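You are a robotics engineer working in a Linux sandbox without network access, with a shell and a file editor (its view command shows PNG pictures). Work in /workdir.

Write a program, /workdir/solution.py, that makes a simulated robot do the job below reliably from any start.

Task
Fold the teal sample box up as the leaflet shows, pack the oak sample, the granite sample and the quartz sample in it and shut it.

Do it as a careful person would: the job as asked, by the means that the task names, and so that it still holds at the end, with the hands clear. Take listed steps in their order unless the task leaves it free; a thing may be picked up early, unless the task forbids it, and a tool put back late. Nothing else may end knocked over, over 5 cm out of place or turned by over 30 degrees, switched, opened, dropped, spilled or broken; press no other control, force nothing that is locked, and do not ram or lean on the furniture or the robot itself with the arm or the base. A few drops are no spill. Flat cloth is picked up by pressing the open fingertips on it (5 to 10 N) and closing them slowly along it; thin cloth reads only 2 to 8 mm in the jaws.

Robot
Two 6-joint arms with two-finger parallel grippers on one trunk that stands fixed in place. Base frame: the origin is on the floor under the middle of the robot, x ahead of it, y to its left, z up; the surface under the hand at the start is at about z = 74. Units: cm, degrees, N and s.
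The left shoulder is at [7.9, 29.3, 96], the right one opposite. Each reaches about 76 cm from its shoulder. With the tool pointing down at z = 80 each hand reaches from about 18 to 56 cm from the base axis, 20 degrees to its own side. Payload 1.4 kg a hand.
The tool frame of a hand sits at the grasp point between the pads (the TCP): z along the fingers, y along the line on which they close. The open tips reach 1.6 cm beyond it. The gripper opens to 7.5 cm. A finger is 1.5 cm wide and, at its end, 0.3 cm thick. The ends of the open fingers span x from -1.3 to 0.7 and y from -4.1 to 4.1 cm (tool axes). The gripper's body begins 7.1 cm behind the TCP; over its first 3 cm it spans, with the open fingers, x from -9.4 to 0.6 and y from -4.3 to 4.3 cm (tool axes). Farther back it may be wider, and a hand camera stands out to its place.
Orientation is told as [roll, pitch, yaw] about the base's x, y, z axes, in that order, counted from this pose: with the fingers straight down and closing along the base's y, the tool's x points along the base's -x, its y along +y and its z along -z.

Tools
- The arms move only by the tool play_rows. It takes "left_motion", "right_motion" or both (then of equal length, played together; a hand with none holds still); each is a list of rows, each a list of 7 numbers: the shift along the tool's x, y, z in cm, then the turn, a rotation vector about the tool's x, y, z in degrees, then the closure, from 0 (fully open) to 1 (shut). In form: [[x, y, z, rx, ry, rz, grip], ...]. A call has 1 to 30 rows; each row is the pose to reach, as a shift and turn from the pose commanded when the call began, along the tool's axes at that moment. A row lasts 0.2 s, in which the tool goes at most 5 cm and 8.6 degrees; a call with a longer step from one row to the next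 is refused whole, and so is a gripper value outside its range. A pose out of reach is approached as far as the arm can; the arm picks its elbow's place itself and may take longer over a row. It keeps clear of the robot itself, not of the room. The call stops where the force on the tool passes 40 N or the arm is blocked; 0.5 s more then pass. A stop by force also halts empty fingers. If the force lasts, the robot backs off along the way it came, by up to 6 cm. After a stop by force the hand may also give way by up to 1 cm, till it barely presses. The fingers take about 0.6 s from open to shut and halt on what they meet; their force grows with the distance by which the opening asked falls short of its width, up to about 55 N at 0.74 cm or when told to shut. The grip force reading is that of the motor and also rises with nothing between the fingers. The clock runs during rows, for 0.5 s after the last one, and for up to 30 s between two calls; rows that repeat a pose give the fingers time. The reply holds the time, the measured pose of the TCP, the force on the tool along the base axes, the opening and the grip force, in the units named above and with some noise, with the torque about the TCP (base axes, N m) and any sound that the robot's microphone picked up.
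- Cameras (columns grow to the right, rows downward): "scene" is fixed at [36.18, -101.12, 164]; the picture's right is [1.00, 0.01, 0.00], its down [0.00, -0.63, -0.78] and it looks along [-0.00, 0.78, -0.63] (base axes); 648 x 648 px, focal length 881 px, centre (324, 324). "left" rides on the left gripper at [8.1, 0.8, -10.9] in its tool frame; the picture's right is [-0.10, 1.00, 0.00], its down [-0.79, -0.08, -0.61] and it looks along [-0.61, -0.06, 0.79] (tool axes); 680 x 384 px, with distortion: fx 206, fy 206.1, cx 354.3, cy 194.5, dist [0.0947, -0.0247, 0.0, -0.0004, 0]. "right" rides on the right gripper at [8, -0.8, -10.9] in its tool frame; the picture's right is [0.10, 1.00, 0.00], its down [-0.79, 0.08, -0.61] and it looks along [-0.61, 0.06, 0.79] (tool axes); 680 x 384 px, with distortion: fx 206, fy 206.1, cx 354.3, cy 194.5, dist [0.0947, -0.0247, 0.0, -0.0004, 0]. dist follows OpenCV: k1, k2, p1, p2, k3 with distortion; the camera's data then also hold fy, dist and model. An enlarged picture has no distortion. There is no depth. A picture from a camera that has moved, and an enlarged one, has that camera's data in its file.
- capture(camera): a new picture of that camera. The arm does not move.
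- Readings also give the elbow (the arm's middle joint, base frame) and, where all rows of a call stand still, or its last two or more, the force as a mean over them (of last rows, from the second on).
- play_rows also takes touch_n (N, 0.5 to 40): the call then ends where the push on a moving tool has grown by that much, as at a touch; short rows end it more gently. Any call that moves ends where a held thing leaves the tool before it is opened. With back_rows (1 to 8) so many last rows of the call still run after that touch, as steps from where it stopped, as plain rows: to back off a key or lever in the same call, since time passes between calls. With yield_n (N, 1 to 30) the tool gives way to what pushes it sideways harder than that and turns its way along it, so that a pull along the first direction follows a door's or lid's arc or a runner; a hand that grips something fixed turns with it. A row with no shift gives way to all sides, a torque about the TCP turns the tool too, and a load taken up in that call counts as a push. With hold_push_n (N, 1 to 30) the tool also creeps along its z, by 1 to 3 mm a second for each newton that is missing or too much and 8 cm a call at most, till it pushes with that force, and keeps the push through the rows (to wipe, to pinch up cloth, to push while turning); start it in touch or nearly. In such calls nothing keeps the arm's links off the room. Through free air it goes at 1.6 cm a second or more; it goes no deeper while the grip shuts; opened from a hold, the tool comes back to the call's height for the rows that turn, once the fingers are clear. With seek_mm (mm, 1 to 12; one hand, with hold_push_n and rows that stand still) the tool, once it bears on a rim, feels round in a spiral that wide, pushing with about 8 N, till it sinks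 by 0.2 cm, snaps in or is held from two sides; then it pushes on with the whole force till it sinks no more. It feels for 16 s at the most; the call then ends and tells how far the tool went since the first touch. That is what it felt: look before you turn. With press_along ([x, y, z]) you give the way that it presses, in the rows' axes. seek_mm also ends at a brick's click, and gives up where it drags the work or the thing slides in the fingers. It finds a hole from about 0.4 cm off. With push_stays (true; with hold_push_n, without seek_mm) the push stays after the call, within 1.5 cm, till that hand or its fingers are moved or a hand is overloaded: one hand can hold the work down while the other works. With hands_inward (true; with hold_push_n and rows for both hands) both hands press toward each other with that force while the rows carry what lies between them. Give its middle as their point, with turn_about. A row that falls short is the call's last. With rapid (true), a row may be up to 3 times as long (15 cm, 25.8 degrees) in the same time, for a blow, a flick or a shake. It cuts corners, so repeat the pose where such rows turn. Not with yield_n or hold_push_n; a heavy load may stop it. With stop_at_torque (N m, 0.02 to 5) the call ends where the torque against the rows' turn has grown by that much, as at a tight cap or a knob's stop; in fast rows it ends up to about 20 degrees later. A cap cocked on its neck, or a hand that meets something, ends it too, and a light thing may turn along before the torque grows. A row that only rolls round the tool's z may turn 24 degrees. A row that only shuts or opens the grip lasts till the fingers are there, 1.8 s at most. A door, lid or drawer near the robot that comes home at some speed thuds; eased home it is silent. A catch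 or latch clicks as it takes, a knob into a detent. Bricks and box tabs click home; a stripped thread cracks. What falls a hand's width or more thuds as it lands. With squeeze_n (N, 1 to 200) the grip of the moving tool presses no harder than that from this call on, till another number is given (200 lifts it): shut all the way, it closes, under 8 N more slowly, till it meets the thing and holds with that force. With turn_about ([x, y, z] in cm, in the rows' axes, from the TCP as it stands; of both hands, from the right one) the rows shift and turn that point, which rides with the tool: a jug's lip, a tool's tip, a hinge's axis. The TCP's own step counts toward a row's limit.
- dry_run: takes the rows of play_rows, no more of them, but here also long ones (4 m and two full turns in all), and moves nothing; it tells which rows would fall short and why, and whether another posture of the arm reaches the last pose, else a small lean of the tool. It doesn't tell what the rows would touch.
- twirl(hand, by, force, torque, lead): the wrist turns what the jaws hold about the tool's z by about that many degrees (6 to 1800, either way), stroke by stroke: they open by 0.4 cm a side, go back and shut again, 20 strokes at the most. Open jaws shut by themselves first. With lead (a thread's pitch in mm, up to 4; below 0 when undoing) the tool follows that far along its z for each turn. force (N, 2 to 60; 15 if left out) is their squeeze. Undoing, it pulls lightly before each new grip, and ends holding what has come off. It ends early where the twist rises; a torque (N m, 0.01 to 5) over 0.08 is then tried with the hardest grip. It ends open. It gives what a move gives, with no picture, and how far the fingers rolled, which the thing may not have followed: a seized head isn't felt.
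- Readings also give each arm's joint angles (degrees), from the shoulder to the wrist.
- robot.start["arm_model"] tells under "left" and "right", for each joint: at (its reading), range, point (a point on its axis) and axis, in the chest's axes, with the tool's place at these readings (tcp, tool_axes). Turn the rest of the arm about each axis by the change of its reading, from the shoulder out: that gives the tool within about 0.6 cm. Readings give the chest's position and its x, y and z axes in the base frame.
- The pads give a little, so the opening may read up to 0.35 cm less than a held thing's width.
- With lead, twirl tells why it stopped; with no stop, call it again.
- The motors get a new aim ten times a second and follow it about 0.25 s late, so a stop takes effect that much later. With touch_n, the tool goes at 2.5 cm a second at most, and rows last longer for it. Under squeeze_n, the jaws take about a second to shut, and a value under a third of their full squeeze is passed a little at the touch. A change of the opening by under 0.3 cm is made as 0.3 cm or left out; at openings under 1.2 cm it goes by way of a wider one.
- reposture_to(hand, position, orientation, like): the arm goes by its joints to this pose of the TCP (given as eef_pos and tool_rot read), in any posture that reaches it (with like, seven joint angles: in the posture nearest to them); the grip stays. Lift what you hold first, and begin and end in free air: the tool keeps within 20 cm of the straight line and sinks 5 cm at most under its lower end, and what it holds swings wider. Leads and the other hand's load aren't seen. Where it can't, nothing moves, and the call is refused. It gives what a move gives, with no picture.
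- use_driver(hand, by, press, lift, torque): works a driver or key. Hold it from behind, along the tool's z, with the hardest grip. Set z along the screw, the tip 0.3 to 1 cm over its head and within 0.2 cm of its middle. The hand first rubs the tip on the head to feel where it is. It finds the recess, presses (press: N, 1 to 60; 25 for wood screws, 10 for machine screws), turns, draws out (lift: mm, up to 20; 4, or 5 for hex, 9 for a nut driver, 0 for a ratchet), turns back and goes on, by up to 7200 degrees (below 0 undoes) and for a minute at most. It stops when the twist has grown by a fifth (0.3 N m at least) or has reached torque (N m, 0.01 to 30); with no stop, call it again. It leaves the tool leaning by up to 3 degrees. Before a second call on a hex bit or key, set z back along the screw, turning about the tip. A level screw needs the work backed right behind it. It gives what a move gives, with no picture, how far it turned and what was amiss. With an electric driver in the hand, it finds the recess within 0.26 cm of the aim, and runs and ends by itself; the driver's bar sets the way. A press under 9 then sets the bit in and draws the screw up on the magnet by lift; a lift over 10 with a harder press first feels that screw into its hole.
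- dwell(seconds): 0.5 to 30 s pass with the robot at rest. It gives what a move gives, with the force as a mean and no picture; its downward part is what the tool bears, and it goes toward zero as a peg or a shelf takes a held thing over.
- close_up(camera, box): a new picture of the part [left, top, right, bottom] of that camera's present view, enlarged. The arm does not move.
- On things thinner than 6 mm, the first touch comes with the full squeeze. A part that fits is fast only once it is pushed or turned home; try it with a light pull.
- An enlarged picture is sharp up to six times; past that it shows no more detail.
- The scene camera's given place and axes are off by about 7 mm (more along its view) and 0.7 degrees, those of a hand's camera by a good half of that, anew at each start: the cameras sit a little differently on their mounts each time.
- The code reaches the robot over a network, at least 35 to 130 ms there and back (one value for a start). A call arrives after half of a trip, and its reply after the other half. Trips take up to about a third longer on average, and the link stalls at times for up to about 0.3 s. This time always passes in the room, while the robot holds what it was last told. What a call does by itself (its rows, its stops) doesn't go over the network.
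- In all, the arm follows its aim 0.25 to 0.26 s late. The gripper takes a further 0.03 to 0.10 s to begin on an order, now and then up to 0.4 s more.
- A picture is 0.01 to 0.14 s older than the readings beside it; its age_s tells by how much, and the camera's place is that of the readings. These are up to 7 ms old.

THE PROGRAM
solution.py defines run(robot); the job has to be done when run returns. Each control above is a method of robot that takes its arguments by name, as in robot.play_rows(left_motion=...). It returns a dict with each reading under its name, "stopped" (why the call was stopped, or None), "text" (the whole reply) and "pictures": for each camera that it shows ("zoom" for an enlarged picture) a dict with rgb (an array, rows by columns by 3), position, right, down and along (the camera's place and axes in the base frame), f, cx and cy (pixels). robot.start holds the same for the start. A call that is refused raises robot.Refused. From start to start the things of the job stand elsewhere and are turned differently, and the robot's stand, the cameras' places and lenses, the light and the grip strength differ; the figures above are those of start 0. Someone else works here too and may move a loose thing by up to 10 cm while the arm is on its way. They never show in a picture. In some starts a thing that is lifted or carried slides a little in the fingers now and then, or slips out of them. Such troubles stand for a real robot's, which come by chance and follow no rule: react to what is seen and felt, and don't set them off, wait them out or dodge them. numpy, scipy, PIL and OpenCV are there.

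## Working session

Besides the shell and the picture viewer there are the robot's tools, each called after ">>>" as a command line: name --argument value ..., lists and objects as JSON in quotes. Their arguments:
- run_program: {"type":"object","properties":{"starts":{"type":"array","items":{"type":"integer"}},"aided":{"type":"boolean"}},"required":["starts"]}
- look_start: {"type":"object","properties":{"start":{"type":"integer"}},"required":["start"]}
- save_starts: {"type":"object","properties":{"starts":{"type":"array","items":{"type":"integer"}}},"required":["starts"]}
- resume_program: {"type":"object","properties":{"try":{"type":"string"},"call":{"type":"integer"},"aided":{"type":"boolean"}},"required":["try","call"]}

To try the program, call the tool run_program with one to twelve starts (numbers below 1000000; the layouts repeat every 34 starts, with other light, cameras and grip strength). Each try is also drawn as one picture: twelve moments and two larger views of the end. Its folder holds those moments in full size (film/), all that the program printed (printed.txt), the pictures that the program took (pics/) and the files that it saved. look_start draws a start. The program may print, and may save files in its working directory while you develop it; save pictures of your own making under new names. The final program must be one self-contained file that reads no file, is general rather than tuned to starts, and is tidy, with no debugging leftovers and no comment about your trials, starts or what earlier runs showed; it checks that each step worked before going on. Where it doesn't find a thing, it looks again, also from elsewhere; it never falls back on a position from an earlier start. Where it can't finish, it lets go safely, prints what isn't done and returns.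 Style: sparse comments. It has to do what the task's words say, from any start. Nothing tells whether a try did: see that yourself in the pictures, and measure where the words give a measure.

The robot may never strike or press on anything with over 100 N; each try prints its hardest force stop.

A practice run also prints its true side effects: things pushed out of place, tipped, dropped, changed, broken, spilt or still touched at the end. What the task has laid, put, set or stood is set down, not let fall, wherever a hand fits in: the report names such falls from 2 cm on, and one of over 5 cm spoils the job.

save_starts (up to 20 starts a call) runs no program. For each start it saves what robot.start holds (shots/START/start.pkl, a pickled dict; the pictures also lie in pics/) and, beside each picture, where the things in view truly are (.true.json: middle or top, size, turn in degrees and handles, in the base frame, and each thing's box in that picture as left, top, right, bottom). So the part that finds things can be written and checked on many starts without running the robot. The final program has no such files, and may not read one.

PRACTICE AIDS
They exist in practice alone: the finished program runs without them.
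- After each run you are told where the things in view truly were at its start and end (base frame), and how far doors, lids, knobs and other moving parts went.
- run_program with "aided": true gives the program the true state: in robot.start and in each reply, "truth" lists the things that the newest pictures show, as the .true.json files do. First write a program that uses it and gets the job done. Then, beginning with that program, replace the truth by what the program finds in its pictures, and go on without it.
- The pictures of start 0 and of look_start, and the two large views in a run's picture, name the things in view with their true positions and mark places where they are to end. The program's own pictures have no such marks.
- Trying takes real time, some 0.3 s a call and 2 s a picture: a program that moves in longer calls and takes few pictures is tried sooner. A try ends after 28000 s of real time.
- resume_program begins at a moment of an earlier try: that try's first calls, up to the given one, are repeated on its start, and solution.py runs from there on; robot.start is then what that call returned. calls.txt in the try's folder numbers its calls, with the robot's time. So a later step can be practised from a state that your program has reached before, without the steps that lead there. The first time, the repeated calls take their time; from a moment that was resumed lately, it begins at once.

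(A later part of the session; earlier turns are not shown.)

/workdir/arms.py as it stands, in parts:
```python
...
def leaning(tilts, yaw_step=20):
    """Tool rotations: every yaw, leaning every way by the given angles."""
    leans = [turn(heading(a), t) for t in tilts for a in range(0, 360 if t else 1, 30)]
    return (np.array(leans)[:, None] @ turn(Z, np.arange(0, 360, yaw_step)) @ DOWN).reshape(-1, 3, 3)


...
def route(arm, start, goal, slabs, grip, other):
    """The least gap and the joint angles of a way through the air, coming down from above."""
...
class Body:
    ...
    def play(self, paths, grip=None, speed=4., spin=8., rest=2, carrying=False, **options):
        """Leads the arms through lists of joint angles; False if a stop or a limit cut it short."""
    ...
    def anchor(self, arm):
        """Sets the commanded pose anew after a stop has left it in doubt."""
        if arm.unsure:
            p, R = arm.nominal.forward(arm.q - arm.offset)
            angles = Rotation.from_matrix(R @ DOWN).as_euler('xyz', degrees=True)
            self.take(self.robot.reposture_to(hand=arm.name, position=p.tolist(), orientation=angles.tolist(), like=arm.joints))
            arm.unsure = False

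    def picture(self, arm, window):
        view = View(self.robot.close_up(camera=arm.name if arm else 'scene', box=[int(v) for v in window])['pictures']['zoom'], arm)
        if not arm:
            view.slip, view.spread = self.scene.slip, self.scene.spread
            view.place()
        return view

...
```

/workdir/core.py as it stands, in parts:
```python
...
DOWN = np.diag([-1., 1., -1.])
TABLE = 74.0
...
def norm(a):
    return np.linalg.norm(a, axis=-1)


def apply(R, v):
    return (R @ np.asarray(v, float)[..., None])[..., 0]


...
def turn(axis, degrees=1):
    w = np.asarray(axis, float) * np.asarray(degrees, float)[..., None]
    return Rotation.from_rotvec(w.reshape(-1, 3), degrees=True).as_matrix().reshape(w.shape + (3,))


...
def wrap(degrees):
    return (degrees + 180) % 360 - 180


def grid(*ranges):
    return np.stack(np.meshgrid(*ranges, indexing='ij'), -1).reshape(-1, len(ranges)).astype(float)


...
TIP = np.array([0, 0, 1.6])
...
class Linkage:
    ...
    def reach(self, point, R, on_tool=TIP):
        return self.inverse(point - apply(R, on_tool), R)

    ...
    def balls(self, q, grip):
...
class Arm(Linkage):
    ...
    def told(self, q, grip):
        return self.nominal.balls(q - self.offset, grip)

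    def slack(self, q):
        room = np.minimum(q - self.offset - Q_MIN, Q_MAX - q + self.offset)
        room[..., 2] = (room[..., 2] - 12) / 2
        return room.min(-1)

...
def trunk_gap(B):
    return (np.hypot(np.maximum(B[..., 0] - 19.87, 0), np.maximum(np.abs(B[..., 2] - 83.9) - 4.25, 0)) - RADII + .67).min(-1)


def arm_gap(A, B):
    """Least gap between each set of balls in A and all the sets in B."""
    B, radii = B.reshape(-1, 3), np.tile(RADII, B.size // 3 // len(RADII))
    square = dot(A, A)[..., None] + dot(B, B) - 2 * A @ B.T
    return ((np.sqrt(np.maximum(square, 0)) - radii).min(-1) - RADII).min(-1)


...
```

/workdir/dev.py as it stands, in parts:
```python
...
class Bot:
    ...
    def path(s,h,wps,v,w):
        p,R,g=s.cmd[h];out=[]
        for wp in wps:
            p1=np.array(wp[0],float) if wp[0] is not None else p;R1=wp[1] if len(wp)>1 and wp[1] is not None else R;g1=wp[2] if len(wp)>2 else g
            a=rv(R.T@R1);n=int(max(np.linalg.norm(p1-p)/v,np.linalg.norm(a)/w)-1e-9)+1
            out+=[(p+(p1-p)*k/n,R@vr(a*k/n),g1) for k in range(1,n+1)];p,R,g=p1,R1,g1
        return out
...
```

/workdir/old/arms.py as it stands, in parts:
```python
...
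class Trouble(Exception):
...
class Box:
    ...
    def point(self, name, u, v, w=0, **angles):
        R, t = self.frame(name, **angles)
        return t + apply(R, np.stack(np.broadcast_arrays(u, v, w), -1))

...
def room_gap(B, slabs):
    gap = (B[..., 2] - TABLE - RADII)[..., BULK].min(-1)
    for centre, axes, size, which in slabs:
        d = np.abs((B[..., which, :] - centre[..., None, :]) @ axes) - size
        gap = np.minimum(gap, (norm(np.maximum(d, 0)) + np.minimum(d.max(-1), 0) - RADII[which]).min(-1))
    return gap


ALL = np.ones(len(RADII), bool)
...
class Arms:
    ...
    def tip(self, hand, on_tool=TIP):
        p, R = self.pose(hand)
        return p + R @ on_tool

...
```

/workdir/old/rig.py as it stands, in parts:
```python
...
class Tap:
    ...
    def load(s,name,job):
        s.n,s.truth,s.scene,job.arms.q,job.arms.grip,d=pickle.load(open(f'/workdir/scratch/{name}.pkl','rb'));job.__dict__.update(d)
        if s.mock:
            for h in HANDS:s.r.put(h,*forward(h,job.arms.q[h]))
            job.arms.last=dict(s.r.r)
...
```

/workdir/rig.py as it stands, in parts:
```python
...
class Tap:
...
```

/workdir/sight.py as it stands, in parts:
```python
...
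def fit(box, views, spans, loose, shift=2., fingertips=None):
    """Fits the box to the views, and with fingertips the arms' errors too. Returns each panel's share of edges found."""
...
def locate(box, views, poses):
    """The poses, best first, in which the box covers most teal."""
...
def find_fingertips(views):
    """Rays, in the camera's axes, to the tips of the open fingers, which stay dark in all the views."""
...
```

View /workdir/scratch/m.png

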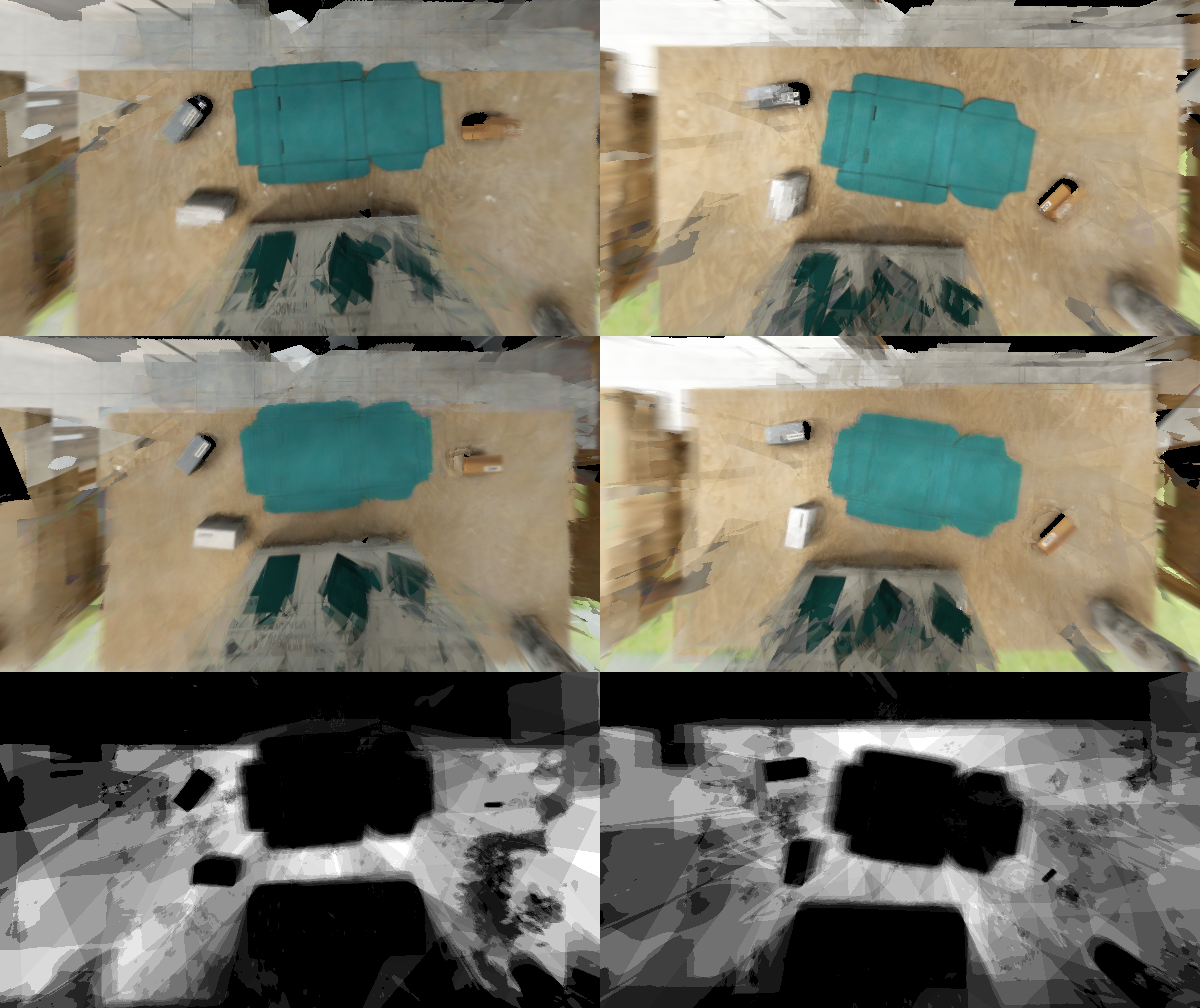

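```bash
cd /workdir && cat > survey.py <<'E'
from arms import *

# ---- Knowing where things are

COARSE, FINE = (4, 4, 3, 2, 1.2, .7, .4, .3, .3), (1.5, 1, .6, .4, .3, .3)


class Surveyor(Body):
    def __init__(self, robot):
        super().__init__(robot)
        self.box, self.fixtures, self.samples = Box([40, 0, 0]), [], {}

    def slabs(self, box=None, touched=(), spared=()):
        return (box or self.box).slabs(touched, spared) + self.fixtures

    def go(self, arm, q, grip=None, **options):
        grip, other = arm.grip if grip is None else grip, arm.other
        gap, way = route(arm, arm.q, q, self.slabs(), grip, other.told(np.array([other.q, other.now]), other.grip))
        if gap < .5: print('  route gap %.1f' % gap)  #dev
        if not self.play({arm: way}, grip, **options):
            raise Trouble('the way was blocked')

    def park(self, *arms):
        for arm in arms or self.arms:
            if np.abs(arm.q - arm.parked).max() > 1e-6:
                self.go(arm, arm.parked)
            self.anchor(arm)

    def overview(self):
        """Steep pictures of the whole table."""
        views = []
        for x, z, pitch in ((30, 100, 8), (43, 101, -8), (51, 104, -27)):
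            self.play({arm: [arm.reach(np.array([x, 32 * arm.side, z]), turn(Y, pitch) @ DOWN)] for arm in self.arms}, 0)
            views += [self.picture(arm, (left, 0, left + 320, 181)) for arm in self.arms for left in (40, 350)]
        self.play({arm: [arm.parked] for arm in self.arms})
        return views

    def tour(self, arm, count=7):
        """Pictures of the flat blank from postures as unlike as can be."""
        middle = self.box.point('floor', 0, 6)
        R = leaning([15, 32], 30)[:, None]
        tips = grid((28, 35, 42), middle[1] + np.arange(-12, 13, 8), (TABLE + 7, TABLE + 14))
        lens = tips + apply(R, arm.mount[0] - TIP)
        ray = apply(R, [-.35, 0, 1])
        aimed = (norm(lens + ray * ((TABLE - lens[..., 2]) / ray[..., 2])[..., None] - middle) < 13) & (ray[..., 2] < -.6)
        q = arm.reach(tips, R + 0 * lens[..., None])[aimed]
        q = q[arm.slack(q) > 10]
        B = arm.balls(q, 0)
        free = (trunk_gap(B) > 3) & (arm_gap(B, arm.other.balls(arm.other.q, 0)) > 4) & (room_gap(B, self.fixtures) > 3)
        q, chosen, views = q[free], [arm.parked], []
        for _ in range(count):
            chosen.append(q[np.argmax(norm((q[:, None] - chosen) / [40, 40, 40, 30, 25, 90]).min(1))])
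        for pose in sorted(chosen[1:], key=lambda pose: pose[5]):
            self.go(arm, pose, 0, rest=3)
            views.append(self.picture(arm, (140, 10, 570, 253)))
        self.park(arm)
        return views

    def find_blank(self, views):
        poses = locate(self.box, views, grid(np.arange(22, 62, 2), np.arange(-34, 35, 2), np.arange(0, 360, 8)))
        tried = []
        for pose in poses[0], poses[np.abs(wrap(poses[:, 2] - poses[0, 2])) > 90][0]:
            box = Box(pose)
            self.forget(views)
            tried.append((fit(box, views, COARSE, {}, 4, dict.fromkeys(self.arms, ()))['all'], box.pose))
        print('  blank', tried)  #dev
        self.box = Box(max(tried, key=lambda t: t[0])[1])
        self.forget(views)
        return fit(self.box, views, COARSE, {}, 4, dict.fromkeys(self.arms, ()))['all']

    def forget(self, views):
        for arm in self.arms:
            arm.errors = np.zeros(15)
        for view in views:
            view.slip = np.zeros(6)
E
cat > solution.py <<'E'
import sys;sys.path.insert(0,'/workdir')
from rig import *
from survey import *
def run(robot):
    robot=Tap(robot);S=Surveyor(robot);pics=[];r=robot.r.close_up
    class W:
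        def __getattr__(s,f):
            def c(**k):
                x=getattr(robot,f)(**k)
                if f=='close_up':pics.append((k['camera'],x['pictures']['zoom']))
                return x
            return c
        start=robot.start
    S.robot=W();S.fixtures=[(np.array([61,0,87.]),turn(Y,36),np.array([.5,25,17]),ALL)]
    V=S.overview()+[S.picture(None,(0,0,648,648))]
    keep=lambda:([a.q-a.offset for a in S.arms])
    q=keep();print(S.find_blank(V),S.box.pose)
    for a,x in zip(S.arms,q):a.q=x+a.offset
    T={a:S.tour(a) for a in S.arms}
    print(fit(S.box,V+sum(T.values(),[]),COARSE,{},2,{a:find_fingertips(T[a]) for a in S.arms})['all'],S.box.pose,[a.errors for a in S.arms])
    t=robot.truth['teal sample box']['centre'];pickle.dump((robot.start,pics,robot.truth),open('/workdir/scratch/s_%.0f_%.0f.pkl'%(t[0],t[1]),'wb'))
E
python - <<'E'
import sys;sys.path.insert(0,'/workdir')
from rig import *
from survey import *
class R:start=pickle.load(open('shots/22/start.pkl','rb'))
S=Surveyor(R);S.fixtures=[(np.array([61,0,87.]),turn(Y,36),np.array([.5,25,17]),ALL)]
for a in S.arms:
    for x, z, pitch in ((30, 100, 8), (43, 101, -8), (51, 104, -27)):
        q=a.reach(np.array([x, 32 * a.side, z]), turn(Y, pitch) @ DOWN);print(q,a.slack(q),trunk_gap(a.balls(q,0)))
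    print(a.parked,a.slack(a.parked));a.q=a.parked
S.go=lambda a,q,*x,**k:print(q,a.tip(q=q));S.picture=lambda *a:0;S.park=lambda a:0
for p in((38,-24,30),(50,5,176)):
    S.box=Box(p);t=time.time();S.tour(S.arms[0]);print(time.time()-t)
E
```

```text
[  3.7  10.7  72.9 104.3  -0.5   3.7] -2.8126880583682805 16.107438153072415
[ 2.9 26.3 46.9 98.8  0.4  2.9] 2.713068097605614 24.26376819921796
[ 2.8 26.8 41.8 84.5  1.3  2.5] 14.90409624258254 26.484788692897013
[-3.7  7.6 68.4 98.1 -0.4 -3.7] 3.4004574481947856
[ -3.7  10.7  72.9 104.3   0.5  -3.7] -2.8126880583682805 16.107438153072415
[-2.9 26.3 46.9 98.8 -0.4 -2.9] 2.713068097605614 24.26376819921796
[-2.8 26.8 41.8 84.5 -1.3 -2.5] 14.90409624258254 26.484788692897013
[ 3.7  7.6 68.4 98.1  0.4  3.7] 3.4004574481947856
[ -43.2   19.1  100.2   29.8    8.8 -105.6] [35.  -6.8 88. ]
[-69.9  39.7  58.6  69.6 -29.8 -96.7] [ 28.  -14.8  88. ]
[-54.6  65.2  37.5  62.7  28.8 -88.4] [ 28.  -22.8  81. ]
[-50.   37.6  78.9  51.4  29.9  36.8] [28.  -6.8 81. ]
[-70.2  63.   39.6  65.5 -29.9  53. ] [ 35.  -14.8  81. ]
[-56.4  27.2 104.5  16.3   1.9  93.1] [35.  -6.8 81. ]
[-44.8  57.9  41.3  90.2  30.7 107.8] [35.  -6.8 81. ]
0.029453754425048828
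[ -12.1   23.8  114.8   18.6   23.2 -106.8] [42. 11. 81.]
[ -47.2   53.3   34.5   77.8   -4.4 -106.6] [ 42. -13.  88.]
[-64.6  19.   90.4  55.6 -28.6 -90.7] [28. -5. 88.]
[-38.9  43.6  68.5  46.5  24.4  46.4] [42. -5. 81.]
[-35.8  61.5  33.4  91.4  13.7  54.9] [42.  3. 81.]
[-59.7  58.4  51.   70.4 -32.   90.4] [42. -5. 81.]
[-55.1  18.1 122.3  10.2 -13.   98.3] [35.  3. 81.]
0.022518396377563477
```

```bash
cd /workdir && ls -la && wc -l *.py old/*.py
```

```text
total 436
drwxr-xr-x 10 agent agent   4096 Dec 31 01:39 .
drwxr-xr-x 22 root  root    4096 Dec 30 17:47 ..
drwxr-xr-x  2 agent agent   4096 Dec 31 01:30 __pycache__
-rw-r--r--  1 agent agent   3078 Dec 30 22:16 ak.py
-rw-r--r--  1 agent agent   8195 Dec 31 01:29 arms.py
-rw-r--r--  1 agent agent   5727 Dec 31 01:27 box.py
-rw-r--r--  1 agent agent   8518 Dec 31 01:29 core.py
-rw-r--r--  1 agent agent   8431 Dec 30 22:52 dev.py
-rw-r--r--  1 agent agent  17769 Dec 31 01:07 job.py
-rw-r--r--  1 agent agent   1457 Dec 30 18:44 kin.py
-rw-r--r--  1 agent agent    266 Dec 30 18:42 lib.py
-rw-r--r--  1 agent agent 276422 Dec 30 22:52 log.pkl
-rw-r--r--  1 agent agent   1366 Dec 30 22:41 mock.py
drwxr-xr-x  2 agent agent   4096 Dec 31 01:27 old
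drwxr-xr-x  2 agent agent   4096 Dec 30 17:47 pics
-rw-r--r--  1 agent agent      5 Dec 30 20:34 probes.pkl
-rw-r--r--  1 agent agent   2056 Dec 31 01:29 rig.py
drwxr-xr-x 62 agent agent   4096 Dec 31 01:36 runs
drwxr-xr-x  2 agent agent   4096 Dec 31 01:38 scratch
drwxr-xr-x 36 agent agent   4096 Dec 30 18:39 shots
-rw-r--r--  1 agent agent  11105 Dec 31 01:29 sight.py
-rw-r--r--  1 agent agent   1029 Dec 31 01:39 solution.py
drwxr-xr-x  3 agent agent   4096 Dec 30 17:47 start0
-rw-r--r--  1 agent agent   3425 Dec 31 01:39 survey.py
drwxr-xr-x  2 agent agent   4096 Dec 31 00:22 tools
    56 ak.py
   158 arms.py
   124 box.py
   216 core.py
   154 dev.py
   220 job.py
    32 kin.py
     5 lib.py
    31 mock.py
    32 rig.py
   197 sight.py
    21 solution.py
    75 survey.py
   231 old/arms.py
   137 old/core.py
   220 old/job.py
    68 old/rig.py
   134 old/sight.py
  2111 total
```

```bash
cd /workdir && cat core.py box.py
```

```text
import re

import cv2
import numpy as np
from scipy.ndimage import gaussian_filter1d
from scipy.optimize import minimize
from scipy.spatial.transform import Rotation

X, Y, Z = np.eye(3)
DOWN = np.diag([-1., 1., -1.])
TABLE = 74.0


class Trouble(Exception):
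    pass


def dot(a, b):
    return (a * b).sum(-1)


def norm(a):
    return np.linalg.norm(a, axis=-1)


def apply(R, v):
    return (R @ np.asarray(v, float)[..., None])[..., 0]


def sind(a):
    return np.sin(np.radians(a))


def cosd(a):
    return np.cos(np.radians(a))


def turn(axis, degrees=1):
    w = np.asarray(axis, float) * np.asarray(degrees, float)[..., None]
    return Rotation.from_rotvec(w.reshape(-1, 3), degrees=True).as_matrix().reshape(w.shape + (3,))


def rotvec(R):
    return Rotation.from_matrix(R).as_rotvec(degrees=True)


def heading(degrees):
    return np.stack([cosd(degrees), sind(degrees), 0. * np.asarray(degrees)], -1)


def bearing(v):
    return np.degrees(np.arctan2(v[..., 1], v[..., 0]))


def wrap(degrees):
    return (degrees + 180) % 360 - 180


def grid(*ranges):
    return np.stack(np.meshgrid(*ranges, indexing='ij'), -1).reshape(-1, len(ranges)).astype(float)


# ---- The arms

LINKS = 2.0, 26.4, 25.22, 7.35
WRIST = np.array([-4.4, 0, -16.63])
Q_MIN = np.array([-140, -88, 0, -74, -88, -118])
Q_MAX = np.array([140, 118, 161, 101.5, 88, 118])
STIFFNESS = np.radians([8000, 8000, 8000, 1000, 1000, 1000.])
TIP = np.array([0, 0, 1.6])


def row_of_balls(a, b, count, radius):
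    return np.c_[np.linspace(a, b, count), np.full(count, radius)]


FINGER = np.vstack([row_of_balls([.05, .15, 1.1], [-.1, 1, -5], 5, .55), row_of_balls([-1.2, .25, .25], [-3.4, .5, -2.1], 3, .5),
                    row_of_balls([-4.8, .7, -3.3], [-8.5, 1, -5.3], 3, .55)])
BODY = np.vstack([row_of_balls([-1.2, s, -8.6], [-7.6, s, -8.6], 3, .7) for s in (3.26, -3.26)]
                 + [row_of_balls([-4.4, 0, -10], [-4.4, 0, -17], 3, .8), row_of_balls([10.4, 0, -8.6], [1, 0, -12.5], 4, .75)])
RADII = np.r_[FINGER[:, 3], FINGER[:, 3], BODY[:, 3], 3.7, 3.8, 5, [3.3] * 6]
ALL = np.ones(len(RADII), bool)
BULK = ~np.isin(np.arange(len(RADII)), [i + first for i in (0, 1, 2, 5) for first in (0, len(FINGER))])
OUTLINE = np.array([[x, side * (.22 + .2 * h), -h] for h in np.arange(0, 4.4, .25) for x in (.65, -.6 - .93 * h) for side in (1, -1)])


class Linkage:
    def __init__(self, shoulder):
        self.shoulder = np.array(shoulder, float)

    def inverse(self, p, R):
        """Joint angles for tool poses; a negative elbow angle means out of reach."""
        off, upper, fore, short = LINKS
        w = p + R @ WRIST - self.shoulder
        a = bearing(w)
        out, side, z = heading(a), heading(a + 90), R[..., 2]
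        t = np.arctan2(dot(z, out), z[..., 2]) % (2 * np.pi)
        axis = np.cross(out * np.sin(t)[..., None] + Z * np.cos(t)[..., None], side)
        r, h = dot(w, out) - short * np.sin(t) - off, w[..., 2] - short * np.cos(t)
        c = (r * r + h * h - upper ** 2 - fore ** 2) / (2 * upper * fore)
        b = np.arccos(np.clip(c, -1, 1))
        s = np.arctan2(r, h) - np.arctan2(fore * np.sin(b), upper + fore * np.cos(b))
        return np.degrees(np.stack([np.radians(a), s, b - np.maximum(c - 1, 0), t - s - b, -np.arcsin(np.clip(dot(z, side), -1, 1)),
                                    np.arctan2(dot(R[..., 1], axis), -dot(R[..., 0], axis))], -1))

    def chain(self, q):
        """Tool position and rotation, and the joints' points and axes."""
        off, upper, fore, short = LINKS
        out, side = heading(q[..., 0]), heading(q[..., 0] + 90)
        pitch = np.cumsum(q[..., 1:4], -1)[..., None]
        d = out[..., None, :] * sind(pitch) + Z * cosd(pitch)
        root = self.shoulder + off * out
        elbow = root + upper * d[..., 0, :]
        bend = elbow + fore * d[..., 1, :]
        wrist = bend + short * d[..., 2, :]
        axis = np.cross(d[..., 2, :], side)
        z = d[..., 2, :] * cosd(q[..., 4:5]) - side * sind(q[..., 4:5])
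        w, c, s = np.cross(z, axis), cosd(q[..., 5:]), sind(q[..., 5:])
        R = np.stack([-axis * c - w * s, axis * s - w * c, z], -1)
        points = np.stack([self.shoulder + 0 * out, root, elbow, bend, wrist, wrist], -2)
        return wrist - R @ WRIST, R, points, np.stack([Z + 0 * out, side, side, side, -axis, z], -2)

    def forward(self, q):
        return self.chain(q)[:2]

    def reach(self, point, R, on_tool=TIP):
        return self.inverse(point - apply(R, on_tool), R)

    def loaded(self, q, point, force):
        """The command that makes the soft arm exert a force at a point while it stands at q."""
        _, _, points, axes = self.chain(q)
        torque = np.cross(np.asarray(point)[..., None, :] - points, np.asarray(force, float)[..., None, :])
        return q + dot(torque, axes) / STIFFNESS

    def balls(self, q, grip):
        p, R, points, axes = self.chain(q)
        finger = FINGER[:, :3] + 3.75 * (1 - grip) * Y
        on_tool = np.vstack([finger, finger * [1, -1, 1], BODY[:, :3]])
        elbow, bend, wrist = (points[..., i, :] for i in (2, 3, 4))
        arm = [wrist - 6.37 * axes[..., 4, :], wrist - 1.69 * axes[..., 4, :], bend]
        arm += [elbow + (bend - elbow) * s for s in np.linspace(0, .85, 6)]
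        return np.concatenate([p[..., None, :] + on_tool @ np.swapaxes(R, -1, -2), np.stack(arm, -2)], -2)


def camera_pose(picture):
    axes = np.c_[picture['right'], picture['down'], picture['along']]
    return np.array(picture['position'], float), Rotation.from_matrix(axes).as_matrix()


class Arm(Linkage):
    """An arm as it truly stands; `nominal` is the arm that the motors read and are told."""

    def __init__(self, name, start):
        self.name, self.side = name, 1 if name == 'left' else -1
        self.nominal = Linkage([6, 30 * self.side, 96])
        self.errors = np.zeros(15)
        self.read(start)
        (p, R), (at, axes) = self.nominal.forward(self.reading), camera_pose(start['pictures'][name])
        self.mount = (at - p) @ R, R.T @ axes
        self.q, self.grip, self.unsure = self.now, float(np.clip(1 - self.width / 7.5, 0, 1)), False
        self.parked = self.inverse(np.array([34, 28 * self.side, 104.]), turn(Y, -6) @ DOWN)

    offset = property(lambda self: self.errors[:6])
    shoulder = property(lambda self: self.nominal.shoulder + self.errors[6:9])
    now = property(lambda self: self.reading + self.offset)

    def read(self, reply):
        value = lambda key: reply[f'{self.name}_{key}']
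        R = Rotation.from_euler('xyz', value('tool_rot'), degrees=True).as_matrix() @ DOWN
        self.reading = self.nominal.inverse(np.array(value('eef_pos')), R)
        self.force = np.array(reply.get(self.name + '_mean force', value('wrist_force')))
        self.torque, self.width, self.joints = np.array(value('ft_torque')), value('gripper_width'), value('joint angles')

    def tip(self, on_tool=TIP, q=None):
        p, R = self.forward(self.now if q is None else q)
        return p + apply(R, on_tool)

    def lens(self):
        """The camera's pose on the tool."""
        return self.mount[0] + self.errors[9:12], turn(self.errors[12:]) @ self.mount[1]

    def told(self, q, grip):
        return self.nominal.balls(q - self.offset, grip)

    def slack(self, q):
        room = np.minimum(q - self.offset - Q_MIN, Q_MAX - q + self.offset)
        room[..., 2] = (room[..., 2] - 12) / 2
        return room.min(-1)

    def raised(self, q, height):
        p, R = self.forward(q)
        for back in (0, 2, 4, 7):
            for rise in (height, .7 * height):
                up = self.inverse(p + Z * rise - back * heading(q[0]), R)
                if self.slack(up) > 0:
                    return up
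        return q


def trunk_gap(B):
    return (np.hypot(np.maximum(B[..., 0] - 19.87, 0), np.maximum(np.abs(B[..., 2] - 83.9) - 4.25, 0)) - RADII + .67).min(-1)


def arm_gap(A, B):
    """Least gap between each set of balls in A and all the sets in B."""
    B, radii = B.reshape(-1, 3), np.tile(RADII, B.size // 3 // len(RADII))
    square = dot(A, A)[..., None] + dot(B, B) - 2 * A @ B.T
    return ((np.sqrt(np.maximum(square, 0)) - radii).min(-1) - RADII).min(-1)


def room_gap(B, slabs):
    gap = (B[..., 2] - TABLE - RADII)[..., BULK].min(-1)
    for centre, axes, size, which in slabs:
        d = np.abs((B[..., which, :] - centre[..., None, :]) @ axes) - size
        gap = np.minimum(gap, (norm(np.maximum(d, 0)) + np.minimum(d.max(-1), 0) - RADII[which]).min(-1))
    return gap
from core import *

# ---- The box: u runs to its right, v toward its lid

CARD = 0.3
# name: parent, middle of the crease and outward heading on the flat blank, length, half the extent along the crease
PANELS = {
    'floor': (None, (0, -8.15), 90, 16.3, 9.65),
    'left side': ('floor', (-9.65, 0), 180, 4.95, 7.81),
    'right side': ('floor', (9.65, 0), 0, 4.95, 7.81),
    'left front ear': ('left side', (-12.2, -7.81), -90, 6.05, 2.22),
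    'right front ear': ('right side', (12.2, -7.81), -90, 6.05, 2.22),
    'left back ear': ('left side', (-12.2, 7.81), 90, 5.65, 2.22),
    'right back ear': ('right side', (12.2, 7.81), 90, 5.65, 2.22),
    'front wall': ('floor', (0, -8.15), -90, 4.92, 9.8),
    'wall top': ('front wall', (0, -13.07), -90, .68, 9.4),
    'inner wall': ('wall top', (0, -13.75), -90, 4.8, 9.3),
    'back wall': ('floor', (0, 8.15), 90, 4.91, 9.65),
    'lid': ('back wall', (0, 13.06), 90, 15.29, 9.21),
    'left wing': ('lid', (-9.21, 21), 180, 4.05, 6.5),
    'right wing': ('lid', (9.21, 21), 0, 4.05, 6.5),
    'flap': ('lid', (0, 28.35), 90, 4.05, 8.4),
}
HINGES = list(PANELS)[1:]
# Convex pieces of the blank's right half
PIECES = [
    ('floor', [(9.65, -8.15), (9.65, 8.15)]),
    ('front wall', [(9.8, -13.07), (9.8, -8.15)]),
    ('wall top', [(9.42, -13.75), (9.42, -13.07)]),
    ('inner wall', [(9.15, -18.55), (9.42, -13.75)]),
    ('back wall', [(9.68, 8.15), (9.68, 13.06)]),
    ('lid', [(9.21, 13.06), (9.21, 28.35)]),
    ('flap', [(8.68, 28.35), (7.5, 32.4)]),
    ('inner wall', [(3.85, -18.87), (6.85, -18.87), (7.15, -18.55), (3.55, -18.55)]),
    ('right side', [(9.65, -7.81), (14.6, -7.81), (14.6, 7.81), (9.65, 7.81)]),
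    ('right front ear', [(10, -13.87), (13.5, -13.87), (14.43, -11.8), (14.43, -7.81), (10, -7.81)]),
    ('right back ear', [(10, 7.81), (14.43, 7.81), (14.43, 11.4), (13.5, 13.45), (10, 13.45)]),
    ('right wing', [(9.21, 13.62), (10.6, 14.2), (11.8, 15.45), (12.7, 16.9), (13.27, 18.1), (13.27, 26.1), (9.21, 27.75)]),
    ('slot', [(3.55, -7.68), (7.15, -7.68), (7.15, -7.32), (3.55, -7.32)]),
]


def lineage(name):
    return [] if name == 'floor' else [name] + lineage(PANELS[name][0])


class Piece:
    """A prism of card, with points along its cut edges."""

    def __init__(self, name, corners):
        self.teal = name != 'slot'
        self.name, half = name if self.teal else 'floor', CARD / 2 + .01 * (not self.teal)
        a = self.corners = np.c_[corners, np.zeros(len(corners))]
        b = np.roll(a, -1, 0)
        along = (b - a) / norm(b - a)[:, None]
        self.sides, self.middles = np.cross(along, Z), (a + b) / 2
        self.normals, self.offsets = np.vstack([Z, -Z, self.sides]), np.r_[half, half, dot(self.sides, a)]
        counts = np.ceil(norm(b - a) / .6).astype(int)
        rim = np.concatenate([p + np.outer(np.arange(.5, n) / n, q - p) for p, q, n in zip(a, b, counts)])
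        self.rim, self.along = np.r_[rim + half * Z, rim - half * Z], np.tile(np.repeat(along, counts, 0), (2, 1))

    def join(self, pieces):
        def covered(points):
            return self.teal & np.any([(points @ p.normals.T < p.offsets).all(-1) for p in pieces if p.teal], 0)
        cut = ~covered(self.rim * [1, 1, 0] + .05 * np.cross(self.along, Z))
        self.rim, self.along = self.rim[cut], self.along[cut]
        self.colours = np.r_[self.teal, self.teal, covered(self.middles + .05 * self.sides)]


def cut_blank():
    pieces = []
    for name, corners in PIECES:
        twin = [(-u, v) for u, v in corners[::-1]]
        if len(corners) == 2:
            pieces.append(Piece(name, corners + twin))
        else:
            pieces += [Piece(name, corners), Piece(name.replace('right', 'left'), twin)]
    for piece in pieces:
        piece.join(pieces)
    return pieces


BLANK = cut_blank()


class Box:
    def __init__(self, pose, angle=()):
        self.pose, self.angle = np.array(pose, float), {**dict.fromkeys(HINGES, 0.), **dict(angle)}

    def folded(self, angle):
        return Box(self.pose, {**self.angle, **angle})

    def frame(self, name):
        """Rotation and shift that carry a panel from the flat blank to the room."""
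        parent, middle, out = PANELS[name][:3]
        if parent is None:
            return turn(Z, self.pose[2]), np.array([*self.pose[:2], TABLE + CARD / 2])
        R, t = self.frame(parent)
        fold, middle = turn(heading(out - 90), self.angle[name]), np.array([*middle, 0])
        return R @ fold, t + apply(R, middle - fold @ middle)

    def point(self, name, u, v, w=0):
        R, t = self.frame(name)
        return t + apply(R, np.stack(np.broadcast_arrays(u, v, w), -1))

    def crease(self, name):
        """Middle of a panel's crease, its axis, and the parent's outward direction and inner normal."""
        parent, middle, out = PANELS[name][:3]
        R, t = self.frame(parent)
        return t + R @ [*middle, 0], R @ heading(out - 90), R @ heading(out), R[:, 2]

    def corners(self, names=PANELS):
        return np.concatenate([self.point(p.name, *p.corners.T) for p in BLANK if p.name in names])

    def slabs(self, touched=(), spared=()):
        """The panels that stand up, each with the balls of the arm that must keep off it."""
        found = []
        for name, (_, middle, out, length, half) in PANELS.items():
            R, t = self.frame(name)
            centre = t + apply(R, [*middle, 0] + heading(out) * length / 2)
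            axes, size = R @ turn(Z, out), np.array([length / 2, half, CARD / 2])
            if name not in spared and np.max(centre[..., 2] + np.abs(axes[..., 2, :]) @ size) > TABLE + .6:
                found.append((centre, axes, size, BULK if name in touched else ALL))
        return found
```

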